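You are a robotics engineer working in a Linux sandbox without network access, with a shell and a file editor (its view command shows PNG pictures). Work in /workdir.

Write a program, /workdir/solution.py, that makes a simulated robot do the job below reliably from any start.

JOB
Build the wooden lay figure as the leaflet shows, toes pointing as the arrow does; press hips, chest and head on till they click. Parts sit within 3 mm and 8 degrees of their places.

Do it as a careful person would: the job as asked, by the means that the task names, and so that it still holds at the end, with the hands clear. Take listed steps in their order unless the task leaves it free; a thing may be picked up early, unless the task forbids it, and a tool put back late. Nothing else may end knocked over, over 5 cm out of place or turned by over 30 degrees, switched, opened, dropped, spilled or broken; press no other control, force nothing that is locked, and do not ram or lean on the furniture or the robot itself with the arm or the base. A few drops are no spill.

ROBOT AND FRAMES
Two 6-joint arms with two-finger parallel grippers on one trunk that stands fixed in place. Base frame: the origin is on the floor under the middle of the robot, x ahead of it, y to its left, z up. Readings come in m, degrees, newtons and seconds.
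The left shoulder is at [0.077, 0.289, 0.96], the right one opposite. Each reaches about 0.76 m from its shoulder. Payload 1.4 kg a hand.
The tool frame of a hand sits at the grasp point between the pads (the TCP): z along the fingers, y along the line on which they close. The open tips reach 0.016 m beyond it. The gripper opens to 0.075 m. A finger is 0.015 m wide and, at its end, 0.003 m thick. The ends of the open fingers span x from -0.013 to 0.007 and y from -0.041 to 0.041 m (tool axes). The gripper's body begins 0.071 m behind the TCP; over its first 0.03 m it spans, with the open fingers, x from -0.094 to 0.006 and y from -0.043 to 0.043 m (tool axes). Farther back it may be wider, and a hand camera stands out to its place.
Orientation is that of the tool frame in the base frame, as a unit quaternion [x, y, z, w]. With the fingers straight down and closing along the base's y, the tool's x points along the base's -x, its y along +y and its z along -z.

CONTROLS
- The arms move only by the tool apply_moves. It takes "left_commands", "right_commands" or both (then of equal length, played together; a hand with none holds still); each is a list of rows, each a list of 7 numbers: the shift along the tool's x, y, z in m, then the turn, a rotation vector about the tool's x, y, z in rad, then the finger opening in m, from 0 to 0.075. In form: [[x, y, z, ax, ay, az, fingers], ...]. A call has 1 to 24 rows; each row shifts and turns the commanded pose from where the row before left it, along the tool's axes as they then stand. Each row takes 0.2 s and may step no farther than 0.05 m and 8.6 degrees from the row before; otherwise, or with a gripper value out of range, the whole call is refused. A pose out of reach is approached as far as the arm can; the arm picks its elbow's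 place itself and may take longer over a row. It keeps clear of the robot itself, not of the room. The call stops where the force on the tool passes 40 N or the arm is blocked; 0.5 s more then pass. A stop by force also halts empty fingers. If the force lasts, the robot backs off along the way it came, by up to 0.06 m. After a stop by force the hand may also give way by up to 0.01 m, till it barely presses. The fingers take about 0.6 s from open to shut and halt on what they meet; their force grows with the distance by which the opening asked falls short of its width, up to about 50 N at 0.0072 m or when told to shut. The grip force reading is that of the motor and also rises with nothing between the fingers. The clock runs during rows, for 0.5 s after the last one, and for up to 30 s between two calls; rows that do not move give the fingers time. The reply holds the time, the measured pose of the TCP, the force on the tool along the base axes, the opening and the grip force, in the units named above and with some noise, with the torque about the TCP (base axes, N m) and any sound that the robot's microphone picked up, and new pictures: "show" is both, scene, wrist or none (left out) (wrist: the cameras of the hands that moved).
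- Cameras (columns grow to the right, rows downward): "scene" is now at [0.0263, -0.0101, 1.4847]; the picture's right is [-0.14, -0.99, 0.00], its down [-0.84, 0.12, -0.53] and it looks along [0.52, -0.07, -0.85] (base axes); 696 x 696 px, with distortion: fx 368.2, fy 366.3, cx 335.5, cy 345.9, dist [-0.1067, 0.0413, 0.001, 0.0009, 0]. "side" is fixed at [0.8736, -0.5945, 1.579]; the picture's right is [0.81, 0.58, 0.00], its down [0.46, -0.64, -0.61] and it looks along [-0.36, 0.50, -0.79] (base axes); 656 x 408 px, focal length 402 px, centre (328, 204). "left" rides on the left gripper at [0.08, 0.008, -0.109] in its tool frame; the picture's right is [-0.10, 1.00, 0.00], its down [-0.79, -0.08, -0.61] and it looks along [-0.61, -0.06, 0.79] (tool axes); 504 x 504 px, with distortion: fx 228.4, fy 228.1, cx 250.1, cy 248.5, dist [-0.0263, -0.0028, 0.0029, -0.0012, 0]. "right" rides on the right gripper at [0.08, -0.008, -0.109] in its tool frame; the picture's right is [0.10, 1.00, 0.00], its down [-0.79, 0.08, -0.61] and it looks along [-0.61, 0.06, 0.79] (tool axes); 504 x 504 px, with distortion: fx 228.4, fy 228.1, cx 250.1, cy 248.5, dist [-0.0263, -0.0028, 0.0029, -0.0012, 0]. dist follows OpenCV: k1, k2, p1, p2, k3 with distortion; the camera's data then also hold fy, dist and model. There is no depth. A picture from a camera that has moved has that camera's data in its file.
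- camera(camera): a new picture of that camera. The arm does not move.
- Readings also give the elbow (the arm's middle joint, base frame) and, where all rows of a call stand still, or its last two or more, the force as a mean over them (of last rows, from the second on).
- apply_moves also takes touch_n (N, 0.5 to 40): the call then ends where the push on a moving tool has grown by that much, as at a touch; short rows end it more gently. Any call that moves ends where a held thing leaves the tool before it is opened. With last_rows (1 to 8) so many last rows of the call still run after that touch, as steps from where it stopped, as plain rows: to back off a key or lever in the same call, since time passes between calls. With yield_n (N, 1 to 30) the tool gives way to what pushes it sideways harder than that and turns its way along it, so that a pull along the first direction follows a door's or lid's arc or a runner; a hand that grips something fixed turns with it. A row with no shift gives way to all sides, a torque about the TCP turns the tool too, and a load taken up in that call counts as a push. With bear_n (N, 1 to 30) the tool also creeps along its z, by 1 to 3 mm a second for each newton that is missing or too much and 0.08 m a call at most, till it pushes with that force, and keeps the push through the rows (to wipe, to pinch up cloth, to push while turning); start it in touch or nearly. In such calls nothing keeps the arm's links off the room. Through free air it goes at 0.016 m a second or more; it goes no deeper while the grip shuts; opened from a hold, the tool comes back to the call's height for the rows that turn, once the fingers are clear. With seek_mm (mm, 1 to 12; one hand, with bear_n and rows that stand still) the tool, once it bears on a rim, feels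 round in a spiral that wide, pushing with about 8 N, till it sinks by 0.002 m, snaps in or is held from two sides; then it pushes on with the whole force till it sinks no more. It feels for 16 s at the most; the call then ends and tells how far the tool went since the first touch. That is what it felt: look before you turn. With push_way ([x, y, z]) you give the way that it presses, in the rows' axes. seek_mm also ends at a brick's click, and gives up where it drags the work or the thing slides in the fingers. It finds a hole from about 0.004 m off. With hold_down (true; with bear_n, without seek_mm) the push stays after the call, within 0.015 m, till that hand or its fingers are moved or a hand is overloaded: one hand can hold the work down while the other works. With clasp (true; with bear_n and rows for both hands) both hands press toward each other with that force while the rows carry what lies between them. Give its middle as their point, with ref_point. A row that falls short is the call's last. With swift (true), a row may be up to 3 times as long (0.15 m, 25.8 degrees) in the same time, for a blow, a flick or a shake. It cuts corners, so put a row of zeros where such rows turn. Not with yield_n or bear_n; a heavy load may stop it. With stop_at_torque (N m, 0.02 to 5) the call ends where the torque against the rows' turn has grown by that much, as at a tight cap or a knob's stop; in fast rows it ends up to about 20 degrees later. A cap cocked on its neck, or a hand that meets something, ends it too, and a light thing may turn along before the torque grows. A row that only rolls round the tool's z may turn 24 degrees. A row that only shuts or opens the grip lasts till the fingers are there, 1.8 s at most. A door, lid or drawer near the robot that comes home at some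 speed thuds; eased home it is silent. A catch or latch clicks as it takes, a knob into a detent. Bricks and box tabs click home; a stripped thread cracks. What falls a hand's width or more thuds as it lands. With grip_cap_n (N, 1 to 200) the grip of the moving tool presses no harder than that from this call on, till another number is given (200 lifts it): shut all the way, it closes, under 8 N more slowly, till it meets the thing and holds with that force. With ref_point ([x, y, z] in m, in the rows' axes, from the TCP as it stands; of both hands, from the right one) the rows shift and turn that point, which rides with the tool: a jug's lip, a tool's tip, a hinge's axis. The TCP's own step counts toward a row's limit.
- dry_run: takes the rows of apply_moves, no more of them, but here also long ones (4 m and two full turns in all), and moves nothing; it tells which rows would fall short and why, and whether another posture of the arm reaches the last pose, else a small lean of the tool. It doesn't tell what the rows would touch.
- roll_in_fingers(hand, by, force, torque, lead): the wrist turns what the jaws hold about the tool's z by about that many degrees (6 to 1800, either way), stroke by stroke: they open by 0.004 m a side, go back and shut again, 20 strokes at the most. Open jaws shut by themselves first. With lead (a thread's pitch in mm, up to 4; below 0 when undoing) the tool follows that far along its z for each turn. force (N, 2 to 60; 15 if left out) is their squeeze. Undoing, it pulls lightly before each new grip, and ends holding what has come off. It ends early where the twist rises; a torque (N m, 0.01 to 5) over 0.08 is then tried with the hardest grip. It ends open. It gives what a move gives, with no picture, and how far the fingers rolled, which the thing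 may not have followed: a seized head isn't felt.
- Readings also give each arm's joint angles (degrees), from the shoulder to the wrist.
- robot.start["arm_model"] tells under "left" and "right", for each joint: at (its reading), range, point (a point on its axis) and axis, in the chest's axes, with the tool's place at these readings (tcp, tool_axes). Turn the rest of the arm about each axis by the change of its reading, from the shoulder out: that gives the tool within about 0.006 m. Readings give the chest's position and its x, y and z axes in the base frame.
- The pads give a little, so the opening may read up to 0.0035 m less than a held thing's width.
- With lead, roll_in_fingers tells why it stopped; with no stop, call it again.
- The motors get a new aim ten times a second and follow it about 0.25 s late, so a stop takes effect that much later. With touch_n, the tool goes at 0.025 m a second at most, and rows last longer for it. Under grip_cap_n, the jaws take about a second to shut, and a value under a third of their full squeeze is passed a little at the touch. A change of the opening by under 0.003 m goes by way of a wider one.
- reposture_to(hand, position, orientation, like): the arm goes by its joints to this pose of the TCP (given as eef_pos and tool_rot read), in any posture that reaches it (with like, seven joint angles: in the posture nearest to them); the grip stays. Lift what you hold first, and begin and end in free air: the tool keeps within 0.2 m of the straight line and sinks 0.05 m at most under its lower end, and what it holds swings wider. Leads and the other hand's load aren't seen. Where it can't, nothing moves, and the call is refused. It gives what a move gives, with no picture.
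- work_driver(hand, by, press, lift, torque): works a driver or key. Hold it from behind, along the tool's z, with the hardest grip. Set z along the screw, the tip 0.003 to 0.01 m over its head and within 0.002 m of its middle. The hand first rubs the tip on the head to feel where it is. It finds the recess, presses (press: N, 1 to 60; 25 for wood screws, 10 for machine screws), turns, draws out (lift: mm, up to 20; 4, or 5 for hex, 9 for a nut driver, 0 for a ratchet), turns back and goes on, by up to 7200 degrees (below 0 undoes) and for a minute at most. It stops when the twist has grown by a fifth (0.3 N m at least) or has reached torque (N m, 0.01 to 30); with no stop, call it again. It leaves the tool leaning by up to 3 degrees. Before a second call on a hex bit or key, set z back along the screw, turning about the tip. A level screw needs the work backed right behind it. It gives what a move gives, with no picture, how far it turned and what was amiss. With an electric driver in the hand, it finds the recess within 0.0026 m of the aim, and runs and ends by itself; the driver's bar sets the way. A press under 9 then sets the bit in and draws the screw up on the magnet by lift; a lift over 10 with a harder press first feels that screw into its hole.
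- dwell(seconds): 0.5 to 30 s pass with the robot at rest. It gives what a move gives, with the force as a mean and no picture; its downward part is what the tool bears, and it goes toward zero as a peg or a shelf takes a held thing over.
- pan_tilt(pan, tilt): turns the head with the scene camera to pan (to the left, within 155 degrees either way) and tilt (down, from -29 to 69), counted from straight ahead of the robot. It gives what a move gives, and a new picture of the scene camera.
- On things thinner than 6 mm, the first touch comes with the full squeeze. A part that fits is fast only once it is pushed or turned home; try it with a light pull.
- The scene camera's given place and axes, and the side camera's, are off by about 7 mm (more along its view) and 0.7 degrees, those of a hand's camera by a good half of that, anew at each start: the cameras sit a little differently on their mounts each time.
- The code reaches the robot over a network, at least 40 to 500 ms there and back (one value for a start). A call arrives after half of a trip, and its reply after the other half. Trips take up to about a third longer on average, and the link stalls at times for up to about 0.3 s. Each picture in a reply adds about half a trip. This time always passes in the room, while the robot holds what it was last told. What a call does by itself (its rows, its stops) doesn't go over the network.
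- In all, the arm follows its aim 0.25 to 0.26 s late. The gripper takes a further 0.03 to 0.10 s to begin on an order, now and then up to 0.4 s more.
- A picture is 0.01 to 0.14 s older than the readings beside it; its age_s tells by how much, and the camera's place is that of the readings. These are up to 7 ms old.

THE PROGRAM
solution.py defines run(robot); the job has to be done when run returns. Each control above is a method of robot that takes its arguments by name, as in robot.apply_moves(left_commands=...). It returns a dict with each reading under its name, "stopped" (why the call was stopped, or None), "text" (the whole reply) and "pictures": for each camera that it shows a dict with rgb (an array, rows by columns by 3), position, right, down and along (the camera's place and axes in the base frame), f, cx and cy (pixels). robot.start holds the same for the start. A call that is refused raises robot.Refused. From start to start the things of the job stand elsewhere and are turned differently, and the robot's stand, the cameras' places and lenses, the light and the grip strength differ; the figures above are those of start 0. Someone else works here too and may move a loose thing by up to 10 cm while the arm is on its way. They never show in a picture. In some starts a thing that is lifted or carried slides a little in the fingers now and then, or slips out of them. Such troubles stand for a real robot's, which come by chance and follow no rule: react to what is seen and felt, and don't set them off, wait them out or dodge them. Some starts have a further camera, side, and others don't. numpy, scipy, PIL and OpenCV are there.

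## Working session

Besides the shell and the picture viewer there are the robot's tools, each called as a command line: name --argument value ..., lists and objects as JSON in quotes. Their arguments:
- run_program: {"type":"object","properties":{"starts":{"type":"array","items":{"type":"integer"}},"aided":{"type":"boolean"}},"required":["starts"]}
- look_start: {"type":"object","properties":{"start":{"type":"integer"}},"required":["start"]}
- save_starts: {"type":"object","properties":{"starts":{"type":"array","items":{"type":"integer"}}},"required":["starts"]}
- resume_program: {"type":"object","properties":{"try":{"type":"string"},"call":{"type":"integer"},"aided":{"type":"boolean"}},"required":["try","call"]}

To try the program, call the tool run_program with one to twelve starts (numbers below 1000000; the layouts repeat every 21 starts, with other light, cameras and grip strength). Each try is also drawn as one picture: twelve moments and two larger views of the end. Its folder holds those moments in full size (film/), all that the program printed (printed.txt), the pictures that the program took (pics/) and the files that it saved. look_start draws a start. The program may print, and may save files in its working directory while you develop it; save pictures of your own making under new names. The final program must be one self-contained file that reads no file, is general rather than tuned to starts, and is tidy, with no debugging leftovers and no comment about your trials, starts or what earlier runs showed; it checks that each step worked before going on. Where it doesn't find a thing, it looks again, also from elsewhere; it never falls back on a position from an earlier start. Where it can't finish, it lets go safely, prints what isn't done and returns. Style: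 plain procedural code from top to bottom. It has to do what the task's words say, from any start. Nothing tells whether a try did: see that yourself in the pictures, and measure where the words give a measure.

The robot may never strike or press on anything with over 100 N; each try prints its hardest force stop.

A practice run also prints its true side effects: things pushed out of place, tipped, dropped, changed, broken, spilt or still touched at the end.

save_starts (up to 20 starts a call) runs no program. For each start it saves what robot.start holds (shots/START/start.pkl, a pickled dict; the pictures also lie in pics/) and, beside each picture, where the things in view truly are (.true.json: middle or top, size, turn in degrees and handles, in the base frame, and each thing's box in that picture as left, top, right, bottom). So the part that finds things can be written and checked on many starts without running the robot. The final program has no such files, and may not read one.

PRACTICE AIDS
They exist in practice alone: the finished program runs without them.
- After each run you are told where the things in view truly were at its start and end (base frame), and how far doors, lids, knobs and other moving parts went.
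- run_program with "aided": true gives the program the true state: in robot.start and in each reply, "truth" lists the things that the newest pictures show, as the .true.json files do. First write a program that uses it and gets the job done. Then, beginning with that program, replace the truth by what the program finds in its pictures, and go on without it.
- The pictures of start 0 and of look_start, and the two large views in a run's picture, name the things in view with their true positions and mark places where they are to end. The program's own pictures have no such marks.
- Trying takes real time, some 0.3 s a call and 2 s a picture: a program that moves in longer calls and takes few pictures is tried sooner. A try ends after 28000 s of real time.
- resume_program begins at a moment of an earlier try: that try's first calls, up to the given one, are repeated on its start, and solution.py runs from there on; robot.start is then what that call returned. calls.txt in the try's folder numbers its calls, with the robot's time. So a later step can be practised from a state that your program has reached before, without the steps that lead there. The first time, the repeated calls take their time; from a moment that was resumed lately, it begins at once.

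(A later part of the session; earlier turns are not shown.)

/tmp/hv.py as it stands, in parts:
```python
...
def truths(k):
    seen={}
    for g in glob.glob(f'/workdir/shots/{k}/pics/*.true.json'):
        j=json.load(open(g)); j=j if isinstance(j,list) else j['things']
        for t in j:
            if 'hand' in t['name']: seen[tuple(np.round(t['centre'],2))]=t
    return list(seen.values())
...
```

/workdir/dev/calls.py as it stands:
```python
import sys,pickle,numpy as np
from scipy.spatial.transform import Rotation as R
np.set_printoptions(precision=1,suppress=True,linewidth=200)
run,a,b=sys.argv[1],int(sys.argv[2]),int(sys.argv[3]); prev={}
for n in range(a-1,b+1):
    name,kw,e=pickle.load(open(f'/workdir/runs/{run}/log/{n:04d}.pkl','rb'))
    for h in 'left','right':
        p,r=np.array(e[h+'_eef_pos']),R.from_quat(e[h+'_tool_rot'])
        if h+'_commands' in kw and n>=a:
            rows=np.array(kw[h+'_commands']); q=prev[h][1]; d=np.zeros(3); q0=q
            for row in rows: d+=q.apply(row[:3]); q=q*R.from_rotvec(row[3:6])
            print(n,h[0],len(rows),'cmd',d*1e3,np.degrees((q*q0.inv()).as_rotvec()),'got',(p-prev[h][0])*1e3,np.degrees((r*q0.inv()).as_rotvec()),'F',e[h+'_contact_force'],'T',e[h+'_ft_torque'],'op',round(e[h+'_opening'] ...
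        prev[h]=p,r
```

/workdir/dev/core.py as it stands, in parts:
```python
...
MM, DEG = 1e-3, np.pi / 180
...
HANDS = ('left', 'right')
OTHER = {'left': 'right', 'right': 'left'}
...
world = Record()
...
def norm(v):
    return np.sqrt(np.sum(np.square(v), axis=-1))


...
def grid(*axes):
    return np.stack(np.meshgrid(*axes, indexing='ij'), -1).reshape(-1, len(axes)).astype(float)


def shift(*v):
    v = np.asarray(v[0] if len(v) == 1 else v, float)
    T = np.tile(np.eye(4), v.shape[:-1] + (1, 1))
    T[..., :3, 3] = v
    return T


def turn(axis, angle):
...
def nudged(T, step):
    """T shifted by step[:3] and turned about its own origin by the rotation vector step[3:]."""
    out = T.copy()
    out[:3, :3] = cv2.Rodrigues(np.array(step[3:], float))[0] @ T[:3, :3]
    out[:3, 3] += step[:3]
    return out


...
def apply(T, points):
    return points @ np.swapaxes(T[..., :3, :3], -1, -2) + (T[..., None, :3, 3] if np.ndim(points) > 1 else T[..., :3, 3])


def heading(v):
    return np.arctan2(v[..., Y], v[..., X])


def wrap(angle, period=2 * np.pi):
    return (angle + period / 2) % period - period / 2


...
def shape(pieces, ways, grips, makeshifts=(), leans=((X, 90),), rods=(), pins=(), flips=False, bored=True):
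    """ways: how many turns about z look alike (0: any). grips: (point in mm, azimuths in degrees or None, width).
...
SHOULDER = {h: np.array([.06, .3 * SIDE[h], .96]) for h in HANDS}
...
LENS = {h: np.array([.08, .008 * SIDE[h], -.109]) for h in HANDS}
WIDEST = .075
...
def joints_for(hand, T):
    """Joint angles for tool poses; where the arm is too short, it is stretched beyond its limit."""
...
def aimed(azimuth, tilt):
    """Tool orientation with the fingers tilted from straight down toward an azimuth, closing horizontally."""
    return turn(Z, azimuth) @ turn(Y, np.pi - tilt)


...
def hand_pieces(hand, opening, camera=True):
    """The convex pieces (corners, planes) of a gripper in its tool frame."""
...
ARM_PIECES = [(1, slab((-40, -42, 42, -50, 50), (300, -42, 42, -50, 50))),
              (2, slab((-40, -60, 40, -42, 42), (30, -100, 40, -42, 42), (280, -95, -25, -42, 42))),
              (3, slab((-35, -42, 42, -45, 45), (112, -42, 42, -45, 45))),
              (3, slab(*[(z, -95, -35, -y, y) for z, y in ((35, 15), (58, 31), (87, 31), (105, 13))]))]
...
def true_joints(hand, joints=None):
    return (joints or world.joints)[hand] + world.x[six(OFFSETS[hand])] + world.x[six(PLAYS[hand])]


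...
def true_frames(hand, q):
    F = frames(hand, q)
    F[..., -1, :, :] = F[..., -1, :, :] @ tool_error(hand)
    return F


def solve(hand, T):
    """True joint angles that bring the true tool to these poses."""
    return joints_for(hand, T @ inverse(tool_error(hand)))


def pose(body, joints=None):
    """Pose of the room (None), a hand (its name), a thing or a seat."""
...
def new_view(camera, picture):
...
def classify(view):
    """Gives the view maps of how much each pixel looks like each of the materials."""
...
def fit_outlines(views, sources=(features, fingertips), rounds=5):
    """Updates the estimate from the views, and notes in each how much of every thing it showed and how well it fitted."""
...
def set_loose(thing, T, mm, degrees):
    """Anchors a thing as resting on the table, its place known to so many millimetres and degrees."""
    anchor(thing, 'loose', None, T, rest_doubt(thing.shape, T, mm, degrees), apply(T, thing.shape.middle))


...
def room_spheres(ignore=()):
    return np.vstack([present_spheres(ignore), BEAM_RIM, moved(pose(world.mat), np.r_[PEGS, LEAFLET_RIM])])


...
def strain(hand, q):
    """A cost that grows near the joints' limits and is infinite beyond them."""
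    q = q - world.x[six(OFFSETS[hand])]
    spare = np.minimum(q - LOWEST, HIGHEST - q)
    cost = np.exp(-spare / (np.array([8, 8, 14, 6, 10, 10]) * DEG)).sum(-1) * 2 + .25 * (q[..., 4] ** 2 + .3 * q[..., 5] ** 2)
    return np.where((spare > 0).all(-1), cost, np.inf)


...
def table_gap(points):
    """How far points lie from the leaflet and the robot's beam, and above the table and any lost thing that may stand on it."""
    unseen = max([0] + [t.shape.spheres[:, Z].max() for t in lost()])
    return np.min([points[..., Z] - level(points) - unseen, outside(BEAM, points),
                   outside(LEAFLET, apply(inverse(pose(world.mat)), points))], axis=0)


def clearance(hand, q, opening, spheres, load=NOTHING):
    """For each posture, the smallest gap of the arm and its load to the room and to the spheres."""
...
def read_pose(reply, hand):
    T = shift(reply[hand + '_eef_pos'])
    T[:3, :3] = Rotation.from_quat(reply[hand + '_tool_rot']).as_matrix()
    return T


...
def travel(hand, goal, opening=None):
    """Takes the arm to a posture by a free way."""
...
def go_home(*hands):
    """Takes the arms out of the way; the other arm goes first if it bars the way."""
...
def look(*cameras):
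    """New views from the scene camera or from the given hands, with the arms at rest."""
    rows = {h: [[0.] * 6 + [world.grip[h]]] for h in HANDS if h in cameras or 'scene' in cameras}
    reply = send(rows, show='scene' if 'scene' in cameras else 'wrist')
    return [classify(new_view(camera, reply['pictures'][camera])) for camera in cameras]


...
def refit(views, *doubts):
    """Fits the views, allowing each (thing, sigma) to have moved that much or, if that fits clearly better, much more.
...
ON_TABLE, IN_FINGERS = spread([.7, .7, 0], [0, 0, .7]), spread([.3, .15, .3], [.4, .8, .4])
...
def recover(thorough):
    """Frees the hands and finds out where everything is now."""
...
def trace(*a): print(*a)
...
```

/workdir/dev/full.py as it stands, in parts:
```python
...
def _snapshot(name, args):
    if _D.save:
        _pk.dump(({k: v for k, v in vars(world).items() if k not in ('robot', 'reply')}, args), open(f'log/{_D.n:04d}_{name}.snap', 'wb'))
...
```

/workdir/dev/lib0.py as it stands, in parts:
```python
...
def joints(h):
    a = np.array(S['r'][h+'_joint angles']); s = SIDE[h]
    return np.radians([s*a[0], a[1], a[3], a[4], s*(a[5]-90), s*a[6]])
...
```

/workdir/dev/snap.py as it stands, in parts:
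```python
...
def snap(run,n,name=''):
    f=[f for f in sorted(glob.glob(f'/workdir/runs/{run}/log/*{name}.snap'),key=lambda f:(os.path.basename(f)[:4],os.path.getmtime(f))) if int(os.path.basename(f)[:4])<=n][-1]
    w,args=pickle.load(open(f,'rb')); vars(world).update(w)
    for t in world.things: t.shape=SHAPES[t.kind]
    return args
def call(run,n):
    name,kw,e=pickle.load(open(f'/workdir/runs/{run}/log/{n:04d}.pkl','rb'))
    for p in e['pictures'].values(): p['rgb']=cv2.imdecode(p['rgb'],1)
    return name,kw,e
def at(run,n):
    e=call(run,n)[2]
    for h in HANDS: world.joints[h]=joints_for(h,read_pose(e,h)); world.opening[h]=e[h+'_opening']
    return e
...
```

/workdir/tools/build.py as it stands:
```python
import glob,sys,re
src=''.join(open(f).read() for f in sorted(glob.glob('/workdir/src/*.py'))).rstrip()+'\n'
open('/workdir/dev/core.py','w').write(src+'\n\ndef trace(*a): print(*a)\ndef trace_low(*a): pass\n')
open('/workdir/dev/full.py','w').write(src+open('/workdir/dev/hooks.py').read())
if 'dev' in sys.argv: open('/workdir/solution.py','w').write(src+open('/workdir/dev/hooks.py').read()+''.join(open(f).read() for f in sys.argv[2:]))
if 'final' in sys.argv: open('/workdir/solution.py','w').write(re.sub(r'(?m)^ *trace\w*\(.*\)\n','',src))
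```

View /workdir/view/a.png

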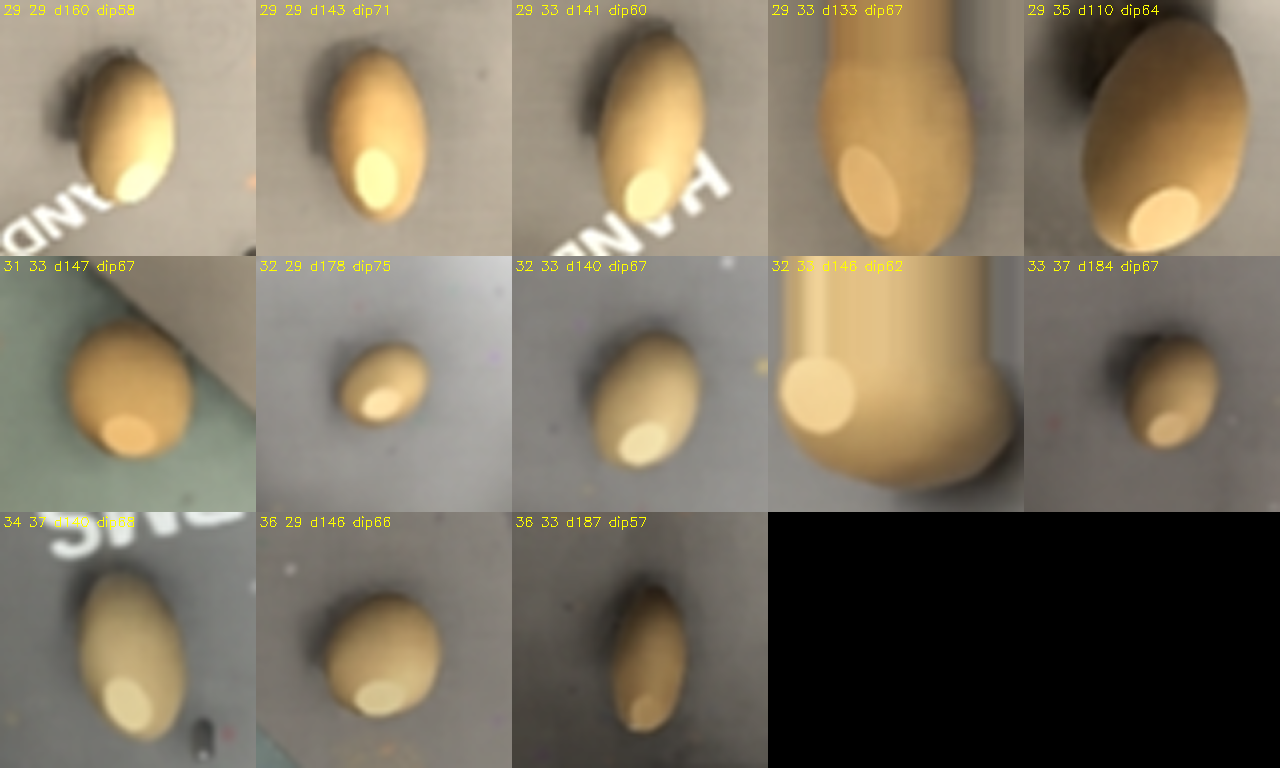

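```bash
cd /workdir; cat > dev/x_top.py <<'E'
def top_post(hand, target, below, swing0):
    swing, tilt, distance = grid(np.arange(-90, 91, 10) * DEG, np.arange(-25, 40, 4) * DEG, np.arange(.11, .2, .005)).T
    tools = aimed(heading(target - SHOULDER[hand]) + swing, tilt)
    directions = (tools @ turn(Y, -below * DEG))[:, :3, Z]
    eyes = target - directions * distance[:, None]
    q = solve(hand, shift(eyes) @ tools @ shift(-LENS[hand]))
    cost = strain(hand, q) + 40 * distance + 8 * np.arccos(np.clip(-directions[:, Z], -1, 1)) + 2 * abs(swing - swing0 * DEG)
    order = np.argsort(cost)[:np.isfinite(cost).sum()][:900]
    if len(order):
        ok = order[clearance(hand, q[order], WIDEST, room_spheres()) > .014]
        return q[ok[0]] if len(ok) else None
def work():
    recover(False)
    for thing in [t for t in world.things if t.kind == 'hand']:
        target = apply(pose(thing), thing.shape.middle)
        hand = min(HANDS, key=lambda h: norm(target - SHOULDER[h]))
        go_home(OTHER[hand])
        for below, swing in (-2, -50), (-2, 0), (-2, 50), (8, 50), (8, 0), (8, -50), (25, 0):
            q = top_post(hand, target, below, swing)
            if q is None: continue
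            try: travel(hand, q, WIDEST)
            except NoWay: continue
            v = look(hand); _snapshot('top', (thing, below, swing)); refit(v, (thing, ON_TABLE))
            trace('top', below, swing, heading(pose(thing)[:2, X]) / DEG)
E
python tools/build.py dev dev/x_top.py; cat /tmp/ks1.txt
```

```text
(no output)
```

run_program --starts '[3,5,7,9,10,13]' --aided true

```text
start 3: the program ran to its end; ended at 216 s after 80 calls; force stops 1, the hardest at 40 N; side effects: none; picture: runs/033_start3/film.png
truly, at the start (base frame, m): figure stand middle [0.382, 0.083, 0.82], turned 122.0 degrees; waist ball middle [0.471, -0.385, 0.737], turned -104.0 degrees; wooden foot middle [0.414, 0.261, 0.745], turned 38.0 degrees; wooden shin middle [0.342, 0.338, 0.763], turned 146.0 degrees; knee ball middle [0.515, 0.175, 0.746], turned -32.0 degrees; wooden thigh middle [0.332, 0.434, 0.766], turned -179.0 degrees; wooden upper arm middle [0.477, -0.272, 0.76], turned 81.0 degrees; wooden forearm middle [0.608, 0.072, 0.756], turned 152.0 degrees; wooden hand middle [0.401, -0.193, 0.753], turned -153.0 degrees; wooden foot middle [0.385, -0.048, 0.745], turned -98.0 degrees; wooden shin middle [0.643, 0.026, 0.763], turned -112.0 degrees; knee ball middle [0.618, 0.193, 0.746], turned -89.0 degrees; wooden thigh middle [0.55, 0.41, 0.766], turned 49.0 degrees; wooden upper arm middle [0.324, -0.214, 0.76], turned -150.0 degrees; wooden forearm middle [0.581, 0.025, 0.756], turned -139.0 degrees; wooden hand middle [0.589, -0.323, 0.753], turned -57.0 degrees
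truly, at the end (base frame, m): figure stand middle [0.382, 0.083, 0.82], turned 122.0 degrees; waist ball middle [0.471, -0.385, 0.737], turned -104.0 degrees; wooden foot middle [0.414, 0.261, 0.745], turned 38.0 degrees; wooden shin middle [0.342, 0.338, 0.763], turned 146.0 degrees; knee ball middle [0.515, 0.175, 0.746], turned -32.0 degrees; wooden thigh middle [0.332, 0.434, 0.766], turned -179.0 degrees; wooden upper arm middle [0.477, -0.272, 0.76], turned 81.0 degrees; wooden forearm middle [0.608, 0.072, 0.756], turned 152.0 degrees; wooden hand middle [0.401, -0.193, 0.753], turned -153.0 degrees; wooden foot middle [0.385, -0.048, 0.745], turned -98.0 degrees; wooden shin middle [0.643, 0.026, 0.763], turned -112.0 degrees; knee ball middle [0.618, 0.193, 0.746], turned -89.0 degrees; wooden thigh middle [0.55, 0.41, 0.766], turned 49.0 degrees; wooden upper arm middle [0.324, -0.214, 0.76], turned -150.0 degrees; wooden forearm middle [0.581, 0.025, 0.756], turned -139.0 degrees; wooden hand middle [0.589, -0.323, 0.753], turned -57.0 degrees
EXC Setback('stopped in row 9 (right hand): the force on the tool passed its limit at 40 N (the readings are from after the stop); the commanded pose is n

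start 5: the program ran to its end; ended at 160 s after 76 calls; force stops 0; side effects: none; picture: runs/033_start5/film.png
truly, at the start (base frame, m): figure stand middle [0.485, 0.029, 0.82], turned -90.0 degrees; waist ball middle [0.532, -0.351, 0.746], turned 179.0 degrees; wooden foot middle [0.543, 0.254, 0.745], turned -79.0 degrees; wooden shin middle [0.578, 0.314, 0.763], turned 178.0 degrees; knee ball middle [0.38, 0.015, 0.746], turned -175.0 degrees; wooden thigh middle [0.414, 0.421, 0.766], turned 19.0 degrees; wooden upper arm middle [0.419, 0.12, 0.76], turned 82.0 degrees; wooden forearm middle [0.528, 0.127, 0.756], turned 102.0 degrees; wooden hand middle [0.321, -0.36, 0.753], turned 163.0 degrees; wooden foot middle [0.325, 0.112, 0.745], turned -27.0 degrees; wooden shin middle [0.572, 0.081, 0.763], turned -75.0 degrees; knee ball middle [0.52, 0.423, 0.746], turned 94.0 degrees; wooden thigh middle [0.584, 0.163, 0.766], turned -25.0 degrees; wooden upper arm middle [0.499, -0.271, 0.76], turned 131.0 degrees; wooden forearm middle [0.597, -0.009, 0.756], turned -7.0 degrees; wooden hand middle [0.647, -0.426, 0.745], turned -82.0 degrees
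truly, at the end (base frame, m): figure stand middle [0.485, 0.029, 0.82], turned -90.0 degrees; waist ball middle [0.532, -0.351, 0.746], turned 179.0 degrees; wooden foot middle [0.543, 0.254, 0.745], turned -79.0 degrees; wooden shin middle [0.578, 0.314, 0.763], turned 178.0 degrees; knee ball middle [0.38, 0.015, 0.746], turned -175.0 degrees; wooden thigh middle [0.414, 0.421, 0.766], turned 19.0 degrees; wooden upper arm middle [0.419, 0.12, 0.76], turned 82.0 degrees; wooden forearm middle [0.528, 0.127, 0.756], turned 102.0 degrees; wooden hand middle [0.321, -0.36, 0.753], turned 163.0 degrees; wooden foot middle [0.325, 0.112, 0.745], turned -27.0 degrees; wooden shin middle [0.572, 0.081, 0.763], turned -75.0 degrees; knee ball middle [0.52, 0.423, 0.746], turned 94.0 degrees; wooden thigh middle [0.584, 0.163, 0.766], turned -25.0 degrees; wooden upper arm middle [0.499, -0.271, 0.76], turned 131.0 degrees; wooden forearm middle [0.597, -0.009, 0.756], turned -7.0 degrees; wooden hand middle [0.647, -0.426, 0.745], turned -82.0 degrees
Not done: foot: not on; foot: not on; shin: not on; shin: not on; knee: not on; knee: not on; thigh: not on; thigh: not on; hips: not on; waist: not on; chest: not on; head: not on; upper arm: not on; upper arm: not on; forearm: not on; forearm: not on; hand: not on; hand: not on

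start 7: the program ran to its end; ended at 196 s after 84 calls; force stops 0; side effects: none; picture: runs/033_start7/film.png
truly, at the start (base frame, m): figure stand middle [0.507, 0.035, 0.82], turned 57.0 degrees; waist ball middle [0.332, 0.095, 0.746], turned 135.0 degrees; wooden foot middle [0.365, 0.011, 0.745], turned 136.0 degrees; wooden shin middle [0.516, 0.219, 0.763], turned 141.0 degrees; knee ball middle [0.451, 0.264, 0.746], turned 29.0 degrees; wooden thigh middle [0.589, 0.191, 0.766], turned 168.0 degrees; wooden upper arm middle [0.378, 0.072, 0.76], turned 89.0 degrees; wooden forearm middle [0.34, -0.212, 0.756], turned -135.0 degrees; wooden hand middle [0.557, -0.408, 0.745], turned -132.0 degrees; wooden foot middle [0.314, 0.327, 0.745], turned -13.0 degrees; wooden shin middle [0.57, 0.316, 0.763], turned -28.0 degrees; knee ball middle [0.491, 0.466, 0.737], turned -51.0 degrees; wooden thigh middle [0.437, 0.206, 0.766], turned -93.0 degrees; wooden upper arm middle [0.47, -0.216, 0.76], turned 94.0 degrees; wooden forearm middle [0.638, -0.298, 0.756], turned -4.0 degrees; wooden hand middle [0.533, -0.141, 0.753], turned 54.0 degrees
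truly, at the end (base frame, m): figure stand middle [0.507, 0.035, 0.82], turned 57.0 degrees; waist ball middle [0.332, 0.095, 0.746], turned 135.0 degrees; wooden foot middle [0.365, 0.011, 0.745], turned 136.0 degrees; wooden shin middle [0.516, 0.219, 0.763], turned 141.0 degrees; knee ball middle [0.451, 0.264, 0.746], turned 29.0 degrees; wooden thigh middle [0.589, 0.191, 0.766], turned 168.0 degrees; wooden upper arm middle [0.378, 0.072, 0.76], turned 89.0 degrees; wooden forearm middle [0.34, -0.212, 0.756], turned -135.0 degrees; wooden hand middle [0.557, -0.408, 0.745], turned -132.0 degrees; wooden foot middle [0.314, 0.327, 0.745], turned -13.0 degrees; wooden shin middle [0.57, 0.316, 0.763], turned -28.0 degrees; knee ball middle [0.491, 0.466, 0.737], turned -51.0 degrees; wooden thigh middle [0.437, 0.206, 0.766], turned -93.0 degrees; wooden upper arm middle [0.47, -0.216, 0.76], turned 94.0 degrees; wooden forearm middle [0.638, -0.298, 0.756], turned -4.0 degrees; wooden hand middle [0.533, -0.141, 0.753], turned 54.0 degrees
Not done: foot: not on; foot: not on; shin: not on; shin: not on; knee: not on; knee: not on; thigh: not on; thigh: not on; hips: not on; waist: not on; chest: not on; head: not on; upper arm: not on; upper arm: not on; forearm: not on; forearm: not on; hand: not on; hand: not on

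start 9: the program ran to its end; ended at 191 s after 78 calls; force stops 0; side effects: none; picture: runs/033_start9/film.png
truly, at the start (base frame, m): figure stand middle [0.499, 0.048, 0.82], turned -172.0 degrees; waist ball middle [0.326, -0.368, 0.746], turned -107.0 degrees; wooden foot middle [0.348, -0.017, 0.745], turned 179.0 degrees; wooden shin middle [0.56, 0.196, 0.763], turned 52.0 degrees; knee ball middle [0.378, 0.195, 0.746], turned 43.0 degrees; wooden thigh middle [0.543, 0.336, 0.766], turned -105.0 degrees; wooden upper arm middle [0.365, 0.081, 0.76], turned -66.0 degrees; wooden forearm middle [0.446, -0.328, 0.756], turned -170.0 degrees; wooden hand middle [0.47, -0.447, 0.745], turned -160.0 degrees; wooden foot middle [0.333, 0.314, 0.745], turned -51.0 degrees; wooden shin middle [0.507, 0.148, 0.763], turned -111.0 degrees; knee ball middle [0.551, 0.413, 0.746], turned -5.0 degrees; wooden thigh middle [0.595, 0.296, 0.766], turned 106.0 degrees; wooden upper arm middle [0.537, -0.167, 0.76], turned 28.0 degrees; wooden forearm middle [0.355, -0.122, 0.756], turned -143.0 degrees; wooden hand middle [0.633, -0.092, 0.753], turned 81.0 degrees
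truly, at the end (base frame, m): figure stand middle [0.499, 0.048, 0.82], turned -172.0 degrees; waist ball middle [0.326, -0.368, 0.746], turned -107.0 degrees; wooden foot middle [0.348, -0.017, 0.745], turned 179.0 degrees; wooden shin middle [0.56, 0.196, 0.763], turned 52.0 degrees; knee ball middle [0.378, 0.195, 0.746], turned 43.0 degrees; wooden thigh middle [0.543, 0.336, 0.766], turned -105.0 degrees; wooden upper arm middle [0.365, 0.081, 0.76], turned -66.0 degrees; wooden forearm middle [0.446, -0.328, 0.756], turned -170.0 degrees; wooden hand middle [0.47, -0.447, 0.745], turned -160.0 degrees; wooden foot middle [0.333, 0.314, 0.745], turned -51.0 degrees; wooden shin middle [0.507, 0.148, 0.763], turned -111.0 degrees; knee ball middle [0.551, 0.413, 0.746], turned -5.0 degrees; wooden thigh middle [0.595, 0.296, 0.766], turned 106.0 degrees; wooden upper arm middle [0.537, -0.167, 0.76], turned 28.0 degrees; wooden forearm middle [0.355, -0.122, 0.756], turned -143.0 degrees; wooden hand middle [0.633, -0.092, 0.753], turned 81.0 degrees
Not done: foot: not on; foot: not on; shin: not on; shin: not on; knee: not on; knee: not on; thigh: not on; thigh: not on; hips: not on; waist: not on; chest: not on; head: not on; upper arm: not on; upper arm: not on; forearm: not on; forearm: not on; hand: not on; hand: not on

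start 10: the program ran to its end; ended at 195 s after 78 calls; force stops 0; side effects: none; picture: runs/033_start10/film.png
truly, at the start (base frame, m): figure stand middle [0.419, -0.057, 0.82], turned -133.0 degrees; waist ball middle [0.407, -0.51, 0.74], turned 68.0 degrees; wooden foot middle [0.579, -0.049, 0.745], turned -50.0 degrees; wooden shin middle [0.611, -0.114, 0.763], turned -31.0 degrees; knee ball middle [0.497, 0.119, 0.746], turned 149.0 degrees; wooden thigh middle [0.439, 0.199, 0.766], turned -127.0 degrees; wooden upper arm middle [0.502, 0.068, 0.76], turned -170.0 degrees; wooden forearm middle [0.497, -0.344, 0.756], turned -162.0 degrees; wooden hand middle [0.63, -0.212, 0.753], turned -144.0 degrees; wooden foot middle [0.555, 0.027, 0.745], turned -163.0 degrees; wooden shin middle [0.618, 0.212, 0.763], turned -95.0 degrees; knee ball middle [0.506, 0.325, 0.746], turned 180.0 degrees; wooden thigh middle [0.542, 0.194, 0.766], turned 162.0 degrees; wooden upper arm middle [0.627, -0.176, 0.76], turned 119.0 degrees; wooden forearm middle [0.381, -0.46, 0.756], turned -3.0 degrees; wooden hand middle [0.476, -0.507, 0.745], turned -153.0 degrees
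truly, at the end (base frame, m): figure stand middle [0.419, -0.057, 0.82], turned -133.0 degrees; waist ball middle [0.407, -0.51, 0.74], turned 68.0 degrees; wooden foot middle [0.579, -0.049, 0.745], turned -50.0 degrees; wooden shin middle [0.611, -0.114, 0.763], turned -31.0 degrees; knee ball middle [0.497, 0.119, 0.746], turned 149.0 degrees; wooden thigh middle [0.439, 0.199, 0.766], turned -127.0 degrees; wooden upper arm middle [0.502, 0.068, 0.76], turned -170.0 degrees; wooden forearm middle [0.497, -0.344, 0.756], turned -162.0 degrees; wooden hand middle [0.63, -0.212, 0.753], turned -144.0 degrees; wooden foot middle [0.555, 0.027, 0.745], turned -163.0 degrees; wooden shin middle [0.618, 0.212, 0.763], turned -95.0 degrees; knee ball middle [0.506, 0.325, 0.746], turned 180.0 degrees; wooden thigh middle [0.542, 0.194, 0.766], turned 162.0 degrees; wooden upper arm middle [0.627, -0.176, 0.76], turned 119.0 degrees; wooden forearm middle [0.381, -0.46, 0.756], turned -3.0 degrees; wooden hand middle [0.476, -0.507, 0.745], turned -153.0 degrees
Not done: foot: not on; foot: not on; shin: not on; shin: not on; knee: not on; knee: not on; thigh: not on; thigh: not on; hips: not on; waist: not on; chest: not on; head: not on; upper arm: not on; upper arm: not on; forearm: not on; forearm: not on; hand: not on; hand: not on

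start 13: the program ran to its end; ended at 184 s after 80 calls; force stops 0; side effects: none; picture: runs/033_start13/film.png
truly, at the start (base frame, m): figure stand middle [0.424, -0.026, 0.82], turned -85.0 degrees; waist ball middle [0.449, -0.316, 0.746], turned -2.0 degrees; wooden foot middle [0.408, 0.293, 0.745], turned -54.0 degrees; wooden shin middle [0.546, 0.263, 0.763], turned 7.0 degrees; knee ball middle [0.513, 0.382, 0.746], turned -61.0 degrees; wooden thigh middle [0.559, 0.335, 0.766], turned -136.0 degrees; wooden upper arm middle [0.427, 0.152, 0.76], turned 140.0 degrees; wooden forearm middle [0.646, -0.417, 0.756], turned -78.0 degrees; wooden hand middle [0.539, -0.2, 0.753], turned 19.0 degrees; wooden foot middle [0.476, 0.155, 0.745], turned 138.0 degrees; wooden shin middle [0.556, 0.18, 0.763], turned -73.0 degrees; knee ball middle [0.658, 0.186, 0.746], turned 55.0 degrees; wooden thigh middle [0.605, 0.256, 0.766], turned 23.0 degrees; wooden upper arm middle [0.588, -0.391, 0.76], turned 105.0 degrees; wooden forearm middle [0.428, -0.391, 0.756], turned -116.0 degrees; wooden hand middle [0.655, -0.386, 0.753], turned -25.0 degrees
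truly, at the end (base frame, m): figure stand middle [0.424, -0.026, 0.82], turned -85.0 degrees; waist ball middle [0.449, -0.316, 0.746], turned -2.0 degrees; wooden foot middle [0.408, 0.293, 0.745], turned -54.0 degrees; wooden shin middle [0.546, 0.263, 0.763], turned 7.0 degrees; knee ball middle [0.513, 0.382, 0.746], turned -61.0 degrees; wooden thigh middle [0.559, 0.335, 0.766], turned -136.0 degrees; wooden upper arm middle [0.427, 0.152, 0.76], turned 140.0 degrees; wooden forearm middle [0.646, -0.417, 0.756], turned -78.0 degrees; wooden hand middle [0.539, -0.2, 0.753], turned 19.0 degrees; wooden foot middle [0.476, 0.155, 0.745], turned 138.0 degrees; wooden shin middle [0.556, 0.18, 0.763], turned -73.0 degrees; knee ball middle [0.658, 0.186, 0.746], turned 55.0 degrees; wooden thigh middle [0.605, 0.256, 0.766], turned 23.0 degrees; wooden upper arm middle [0.588, -0.391, 0.76], turned 105.0 degrees; wooden forearm middle [0.428, -0.391, 0.756], turned -116.0 degrees; wooden hand middle [0.655, -0.386, 0.753], turned -25.0 degrees
Not done: foot: not on; foot: not on; shin: not on; shin: not on; knee: not on; knee: not on; thigh: not on; thigh: not on; hips: not on; waist: not on; chest: not on; head: not on; upper arm: not on; upper arm: not on; forearm: not on; forearm: not on; hand: not on; hand: not on
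```

```bash
cd /workdir; cat /tmp/ks1.txt; tail -12 runs/033_start3/log/trace.txt | cut -c1-200; python dev/calls.py 033_start3 72 80; for s in 3 5 7 9 10 13; do grep ' top ' runs/033_start$s/log/trace.txt | awk '{printf "%s/%s:%.0f ", $(NF-2),$(NF-1),$NF}'; echo; done
```

```text
16 cpu 77 sim 1563 18 [ 0.42 -0.  ] stan:l1R foot:l9R foot:r3 foot:l8R foot:r3 shin:r1 shin:r1 knee:l3 knee:r3 thig:r1 thig:l1 hips:r3 Pr20 wais:r3 ches:l11R ches:l4 Pl30 head:r7R head:r2 Pr35 uppe:r3 uppe:r3R uppe:l1 fore:r1 fore:l1 hand:r2 hand:r5R hand:l2
0 cpu 184 sim 1603 18 foot:l4R knee:r4R knee:r4R [ 0.43 -0.  ] stan:l1R foot:l10R foot:r3 foot:r12R foot:r3 shin:r1 shin:r1 knee:r3 knee:r3 thig:l1 thig:r1 hips:r2 Pr25 wais:r3 ches:r4 Pr30 head:r3 Pr35 uppe:l1 uppe:r1 fore:r1 fore:l1 hand:r6R hand:r2 hand:r7R hand:l2
19 cpu 69 sim 1495 18 head:r1R shin:l1R knee:l4R [ 0.46 -0.  ] stan:r1R foot:l4 foot:l12R foot:l3 shin:l1 shin:r1 knee:l3 knee:l3 thig:r1 thig:l1 hips:r3 Pr25 ches:r5R wais:r6 ches:l4 Pl35 head:r3 Pr35 uppe:l1 uppe:r1 fore:r1 fore:l1 hand:r2 hand:l2
    try: travel(hand, q, WIDEST)
         ~~~~~~^^^^^^^^^^^^^^^^^
  File "solution.py", line 1233, in travel
    play(hand, [world.aim[hand]] + [command(hand, q) for q in np.repeat(way, 2, axis=0)[:-1]], opening)
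    ~~~~^^^^^^^^^^^^^^^^^^^^^^^^^^^^^^^^^^^^^^^^^^^^^^^^^^^^^^^^^^^^^^^^^^^^^^^^^^^^^^^^^^^^^^^^^^^^^^^
  File "solution.py", line 1220, in play
    if 'out of reach' in send({hand: rows_to(hand, frames(hand, some)[:, -1])}, **options)['text']:
                         ~~~~^^^^^^^^^^^^^^^^^^^^^^^^^^^^^^^^^^^^^^^^^^^^^^^^^^^^^^^^^^^^^
  File "solution.py", line 1204, in send
    raise Setback(trouble)
<run_path>.Setback: stopped in row 9 (right hand): the force on the tool passed its limit at 40 N (the readings are from after the stop); the commanded pose is now the measured one
[  80    216s cpu  37] end; real 231 MB 267
72 r 1 cmd [0. 0. 0.] [0. 0. 0.] got [ 0.2 -0.2  0.2] [-0.1 -0.1 -0.1] F [-0.9, -0.1, -0.5] T [-0.03, -0.04, 0.01] op 74.9 
73 r 6 cmd [ -1.6 -21.3  -4.1] [-8.1  0.7 -0.6] got [  1.  -20.8  -0.5] [-7.6  0.4 -0.4] F [-1.9, -0.4, 0.6] T [0.03, 0.0, 0.02] op 74.9 
74 r 1 cmd [0. 0. 0.] [0. 0. 0.] got [-0.6  1.  -0.2] [0. 0. 0.] F [0.8, 0.3, 1.6] T [0.01, 0.06, -0.03] op 74.9 
75 r 16 cmd [ 63.8 -67.4  21.1] [ 26.6 -18.3 -86.3] got [ 58.  -65.1   4.5] [ 24.7 -16.9 -86.1] F [9.9, -0.4, -2.8] T [-0.05, 0.09, 0.04] op 74.9 
76 r 1 cmd [0. 0. 0.] [0. 0. 0.] got [ 1.6 -0.4  5.5] [ 0.  -0.6 -0.1] F [7.3, 0.0, 0.0] T [-0.05, 0.06, -0.01] op 74.9 
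77 r 16 cmd [-56.7 -72.  -22.8] [ 22.1  17.7 -88.2] got [-53.5 -70.3 -17.1] [ 23.1  17.  -87.7] F [-5.9, 1.9, -0.2] T [0.04, -0.08, 0.09] op 74.9 
78 r 1 cmd [0. 0. 0.] [0. 0. 0.] got [-0.5 -0.4  0. ] [ 0.1  0.1 -0.1] F [-0.7, 0.2, 0.3] T [-0.03, 0.01, 0.0] op 74.9 
79 r 24 cmd [-57.   60.9  96.1] [-13.1  16.  123.7] got [-43.1  57.8  89. ] [-16.5  13.6 122.3] F [-0.1, 0.3, -2.6] T [0.0, -0.33, -0.06] op 74.9 
80 r 10 cmd [ 50.3  39.  -93.5] [-9.6 12.5 52.6] got [ 50.8  42.4 -72.9] [-9.7 10.2 52.6] F [2.6, 0.7, -1.0] T [0.02, -0.01, 0.01] op 74.9 
-2/-50:26 -2/0:27 -2/50:27 8/50:26 8/0:26 8/-50:26 25/0:26 -2/-50:122 -2/0:122 -2/50:123 8/50:124 8/0:124 8/-50:126 
-2/-50:97 -2/0:97 -2/50:96 8/50:96 8/0:96 8/-50:96 25/0:96 -2/-50:163 -2/0:162 -2/50:162 8/50:161 8/0:161 8/-50:162 25/0:162 
-2/-50:54 -2/0:54 -2/50:55 8/50:55 8/0:55 8/-50:54 25/0:54 -2/-50:49 -2/0:51 -2/50:50 8/50:50 8/0:51 8/-50:50 25/0:50 
-2/-50:78 -2/0:79 -2/50:79 8/50:79 8/0:79 8/-50:79 25/0:79 -2/-50:17 -2/0:19 -2/50:18 8/50:18 8/0:18 8/-50:18 25/0:18 
-2/-50:36 -2/0:37 -2/50:37 8/50:37 8/0:36 8/-50:36 25/0:35 -2/-50:28 -2/0:27 -2/50:26 8/50:25 8/0:26 8/-50:26 25/0:26 
-2/-50:156 -2/0:157 -2/50:157 8/50:156 8/0:155 8/-50:155 25/0:155 -2/-50:19 -2/0:19 -2/50:19 8/50:19 8/0:20 8/-50:19 25/0:19 
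```

```bash
cd /tmp/rp; cat > /tmp/d3.py <<'E'
import sys; sys.path.insert(0,'/workdir/dev')
from snap import *
run='033_start3'; snap(run,78,'top'); h='right'
for n in (74,75,76,77,78,79,80):
    e=at(run,n); q=true_joints(h); F=true_frames(h,q)
    print(n,np.round(world.joints[h]/DEG),pose(h)[:3,3].round(3),'clear',(clearance(h,q[None],WIDEST,room_spheres())*1e3).round(0),'elbow',F[2,:3,3].round(3),[round(float(table_gap(apply(F[-1],c)).min()*1e3)) for c,_ in hand_pieces(h,WIDEST)],[round(float(table_gap(apply(F[i],p[0])).min()*1e3)) for i,p in ARM_PIECES])
print(e['text'][:300])
for n in (79,80):
    name,kw,e=call(run,n); T=read_pose(call(run,n-1)[2],h)
    for r in kw['right_commands']:
        T=T@nudged(np.eye(4),np.array(r[:6])); print(n,np.round(joints_for(h,T)/DEG),T[:3,3].round(3))
E
python /tmp/d3.py
```

```text
74 [ 10.  74.  35.  68.   1. -77.] [ 0.57 -0.26  0.77] clear [20.] elbow [ 0.33 -0.25  1.03] [17, 30, 72, 16, 29, 70, 91, 127, 148, 137] [4, 107, 159, 165]
75 [-3. 72. 37. 44. -2. -0.] [ 0.63 -0.32  0.77] clear [17.] elbow [ 0.33 -0.31  1.04] [23, 36, 77, 13, 26, 67, 89, 128, 90, 99] [3, 114, 151, 186]
76 [-3. 72. 38. 44. -3. -0.] [ 0.64 -0.32  0.78] clear [22.] elbow [ 0.33 -0.31  1.04] [28, 41, 82, 19, 32, 72, 94, 133, 94, 103] [3, 113, 156, 192]
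77 [-14.  78.  28.  69.   0.  78.] [ 0.58 -0.39  0.76] clear [16.] elbow [ 0.33 -0.37  1.01] [13, 27, 70, 14, 28, 72, 95, 130, 115, 120] [6, 107, 160, 169]
78 [-14.  78.  28.  69.   0.  78.] [ 0.58 -0.39  0.76] clear [16.] elbow [ 0.33 -0.37  1.01] [13, 27, 71, 14, 28, 72, 95, 130, 115, 120] [6, 107, 160, 169]
79 [  2.  66.  33.  77.  11. -29.] [ 0.54 -0.34  0.86] clear [37.] elbow [ 0.32 -0.29  1.07] [118, 131, 169, 92, 103, 138, 159, 198, 231, 215] [0, 129, 236, 243]
80 [ 10.  78.  28.  69.  17. -76.] [ 0.59 -0.3   0.78] clear [21.] elbow [ 0.33 -0.25  1.01] [31, 41, 70, 24, 33, 60, 71, 110, 174, 141] [6, 112, 149, 157]
time: 216.2
left_eef_pos: [0.2716, 0.4479, 1.1094]
left_tool_rot: [-0.266, 0.875, 0.115, 0.388]
left_contact_force: [-0.4, -0.4, -0.5]
left_ft_torque: [-0.02, -0.01, 0.0]
left_opening: 0.0748
left_finger_force: 0.1
left_joint angles: [-35.9, -30.5, 0.0, 106.8, 56.0, 88.1, -1.3]
left_elbow: [-0.0332,
79 [-14.  78.  28.  69.   0.  78.] [ 0.6  -0.39  0.77]
79 [-14.  71.  33.  70.   0.  78.] [ 0.59 -0.39  0.8 ]
79 [-14.  64.  39.  72.  -0.  78.] [ 0.58 -0.39  0.84]
79 [-15.  57.  43.  74.  -0.  78.] [ 0.56 -0.39  0.88]
79 [-15.  51.  48.  76.  -0.  78.] [ 0.54 -0.38  0.91]
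79 [-15.  44.  53.  77.  -0.  77.] [ 0.52 -0.38  0.94]
79 [-15.  37.  58.  79.  -0.  77.] [ 0.5  -0.37  0.97]
79 [-15.  37.  58.  79.  -0.  77.] [ 0.5  -0.37  0.97]
79 [-14.  39.  57.  79.   1.  71.] [ 0.5  -0.37  0.96]
79 [-13.  41.  55.  79.   1.  64.] [ 0.5  -0.36  0.95]
79 [-12.  42.  53.  80.   2.  57.] [ 0.5  -0.36  0.95]
79 [-10.  44.  52.  80.   3.  51.] [ 0.5  -0.36  0.94]
79 [-9. 46. 50. 80.  4. 44.] [ 0.5  -0.35  0.93]
79 [-8. 48. 48. 80.  4. 37.] [ 0.51 -0.35  0.93]
79 [-7. 50. 47. 80.  5. 31.] [ 0.51 -0.35  0.92]
79 [-6. 51. 45. 80.  6. 24.] [ 0.51 -0.35  0.91]
79 [-5. 53. 43. 81.  7. 17.] [ 0.51 -0.34  0.91]
79 [-4. 55. 41. 81.  7. 11.] [ 0.51 -0.34  0.9 ]
79 [-3. 57. 40. 81.  8.  4.] [ 0.52 -0.34  0.89]
79 [-2. 59. 38. 81.  9. -3.] [ 0.52 -0.34  0.89]
79 [-0. 61. 36. 81.  9. -9.] [ 0.52 -0.34  0.88]
79 [  1.  62.  35.  81.  10. -16.] [ 0.53 -0.34  0.88]
79 [  2.  64.  33.  81.  11. -23.] [ 0.53 -0.33  0.87]
79 [  3.  66.  31.  82.  12. -29.] [ 0.54 -0.33  0.86]
80 [  3.  68.  30.  77.  12. -36.] [ 0.56 -0.33  0.85]
80 [  5.  70.  28.  78.  13. -43.] [ 0.57 -0.33  0.84]
80 [  6.  73.  24.  79.  14. -49.] [ 0.57 -0.32  0.84]
80 [  7.  76.  20.  81.  15. -56.] [ 0.58 -0.32  0.83]
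80 [  8.  80.  14.  83.  15. -63.] [ 0.59 -0.31  0.82]
80 [  9.  81.  14.  82.  16. -69.] [ 0.59 -0.3   0.82]
80 [ 10.  82.  14.  82.  17. -76.] [ 0.6  -0.3   0.81]
80 [ 10.  82.  14.  82.  17. -76.] [ 0.6  -0.3   0.81]
80 [ 10.  85.  14.  79.  17. -76.] [ 0.6  -0.29  0.79]
80 [ 10.  87.  14.  76.  17. -76.] [ 0.6  -0.29  0.76]
```

View /workdir/runs/033_start3/film.png

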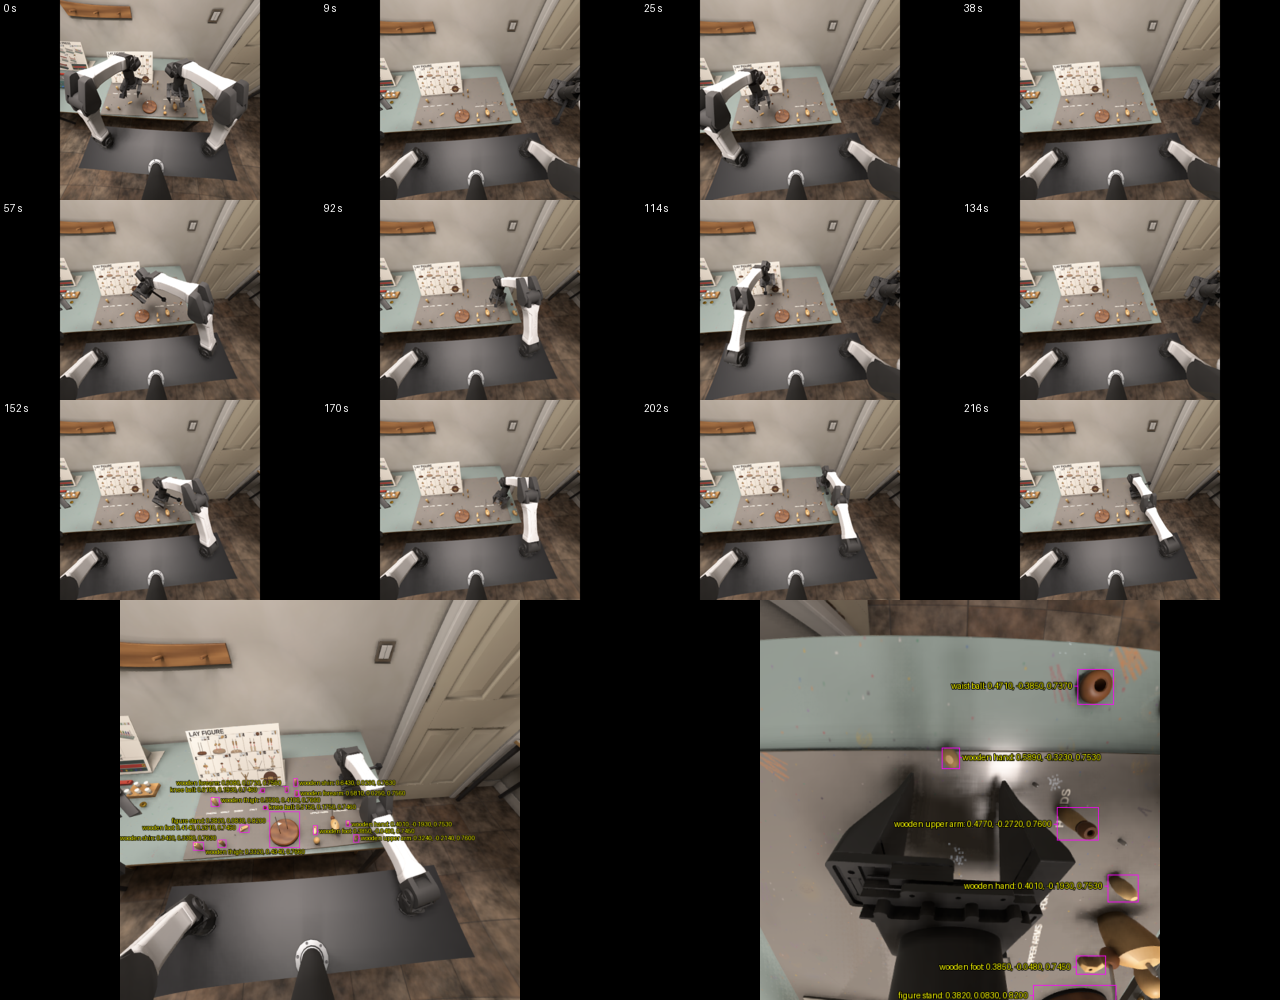

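```bash
cd /tmp/rp; cat > /tmp/d4.py <<'E'
import sys; sys.path.insert(0,'/workdir/dev'); sys.path.insert(0,'/tmp')
from snap import *
from hv import truths
import collections
R=collections.defaultdict(list)
for s in 3,5,7,9,10,13:
    run=f'033_start{s}'; first={}
    for f in sorted(glob.glob(f'/workdir/runs/{run}/log/*top.snap')):
        n=int(os.path.basename(f)[:4]); th,below,swing=snap(run,n,'top'); e=at(run,n); (cam,p),=e['pictures'].items()
        t=min(truths(s),key=lambda t:norm(pose(th)[:3,3]-t['centre'])); err=lambda:wrap(heading(pose(th)[:2,0])-t['yaw']*DEG,np.pi)/DEG
        if th.at not in first: first[th.at]=1; R['survey'].append(err())
        v=classify(new_view(cam,p)); d=apply(pose(th),th.shape.middle)-v.T[:3,3]
        T=pose(th); T=T@turn(Z,(6*(-1)**n-err())*DEG); set_loose(th,T,1,8); fit_outlines([v]); 
        R[below,swing].append(err()); R['d',below,swing].append(norm(d)*1e3); R['dip',below,swing].append(np.arcsin(-d[2]/norm(d))/DEG)
for k,v in R.items():
    if k[0] not in('d','dip'): print(k,np.round(v,1),'rms',np.sqrt(np.mean(np.square(v))).round(1),*([] if k=='survey' else ['d',np.mean(R[('d',)+k]).round(),'dip',np.round(R[('dip',)+k])]))
E
python /tmp/d4.py; cat /tmp/ks1.txt | tail -2
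```

```text
survey [-0.5 -1.1 -1.1 -0.7 -0.3  2.8 -0.9 -0.7  0.5  2.1  0.8 -1.5] rms 1.3
(-2, -50) [-0.3  6.  -2.  -0.5  0.2  1.1 -1.1 -2.1  1.1  0.3  3.3  0.9] rms 2.2 d 132.0 dip [88. 83. 56. 86. 89. 89. 52. 88. 58. 88. 52. 88.]
(-2, 0) [-0.1 -0.1 -2.5 -1.6  0.5  6.2 -0.6  0.6  1.4 -1.6  3.6 -0.7] rms 2.4 d 127.0 dip [87. 62. 56. 88. 89. 67. 52. 83. 57. 75. 52. 75.]
(-2, 50) [ 0.6  1.6 -3.2 -2.9  1.8  1.6 -1.3 -1.8  1.9 -3.1  2.1  0.5] rms 2.0 d 139.0 dip [88. 86. 56. 88. 73. 89. 52. 78. 56. 79. 52. 89.]
(8, 50) [-0.5  2.  -3.7 -3.3  1.2  2.1 -0.6 -1.8  2.6 -4.1 -3.5  1. ] rms 2.5 d 138.0 dip [89. 85. 49. 86. 68. 86. 42. 78. 48. 74. 46. 88.]
(8, 0) [-0.5  1.4 -3.3 -1.1  0.3  6.6 -2.2 -2.4 -0.9  0.7 -0.3  2.5] rms 2.5 d 132.0 dip [89. 56. 47. 87. 88. 62. 43. 78. 45. 71. 48. 67.]
(8, -50) [-0.1  6.  -1.5 -0.2  0.3 -0.3  1.6 -3.2 -0.8 -0.1 -1.   0.5] rms 2.1 d 138.0 dip [89. 78. 47. 86. 87. 84. 43. 86. 47. 88. 48. 88.]
(25, 0) [ 0.  -4.7 -1.4  0.4  1.7  2.8 -1.4 -0.9 -2.2  1.9 -0.1] rms 2.1 d 152.0 dip [90. 35. 88. 87. 89. 35. 69. 26. 87. 39. 86.]
0 cpu 184 sim 1603 18 foot:l4R knee:r4R knee:r4R [ 0.43 -0.  ] stan:l1R foot:l10R foot:r3 foot:r12R foot:r3 shin:r1 shin:r1 knee:r3 knee:r3 thig:l1 thig:r1 hips:r2 Pr25 wais:r3 ches:r4 Pr30 head:r3 Pr35 uppe:l1 uppe:r1 fore:r1 fore:l1 hand:r6R hand:r2 hand:r7R hand:l2
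19 cpu 69 sim 1495 18 head:r1R shin:l1R knee:l4R [ 0.46 -0.  ] stan:r1R foot:l4 foot:l12R foot:l3 shin:l1 shin:r1 knee:l3 knee:l3 thig:r1 thig:l1 hips:r3 Pr25 ches:r5R wais:r6 ches:l4 Pl35 head:r3 Pr35 uppe:l1 uppe:r1 fore:r1 fore:l1 hand:r2 hand:l2
```

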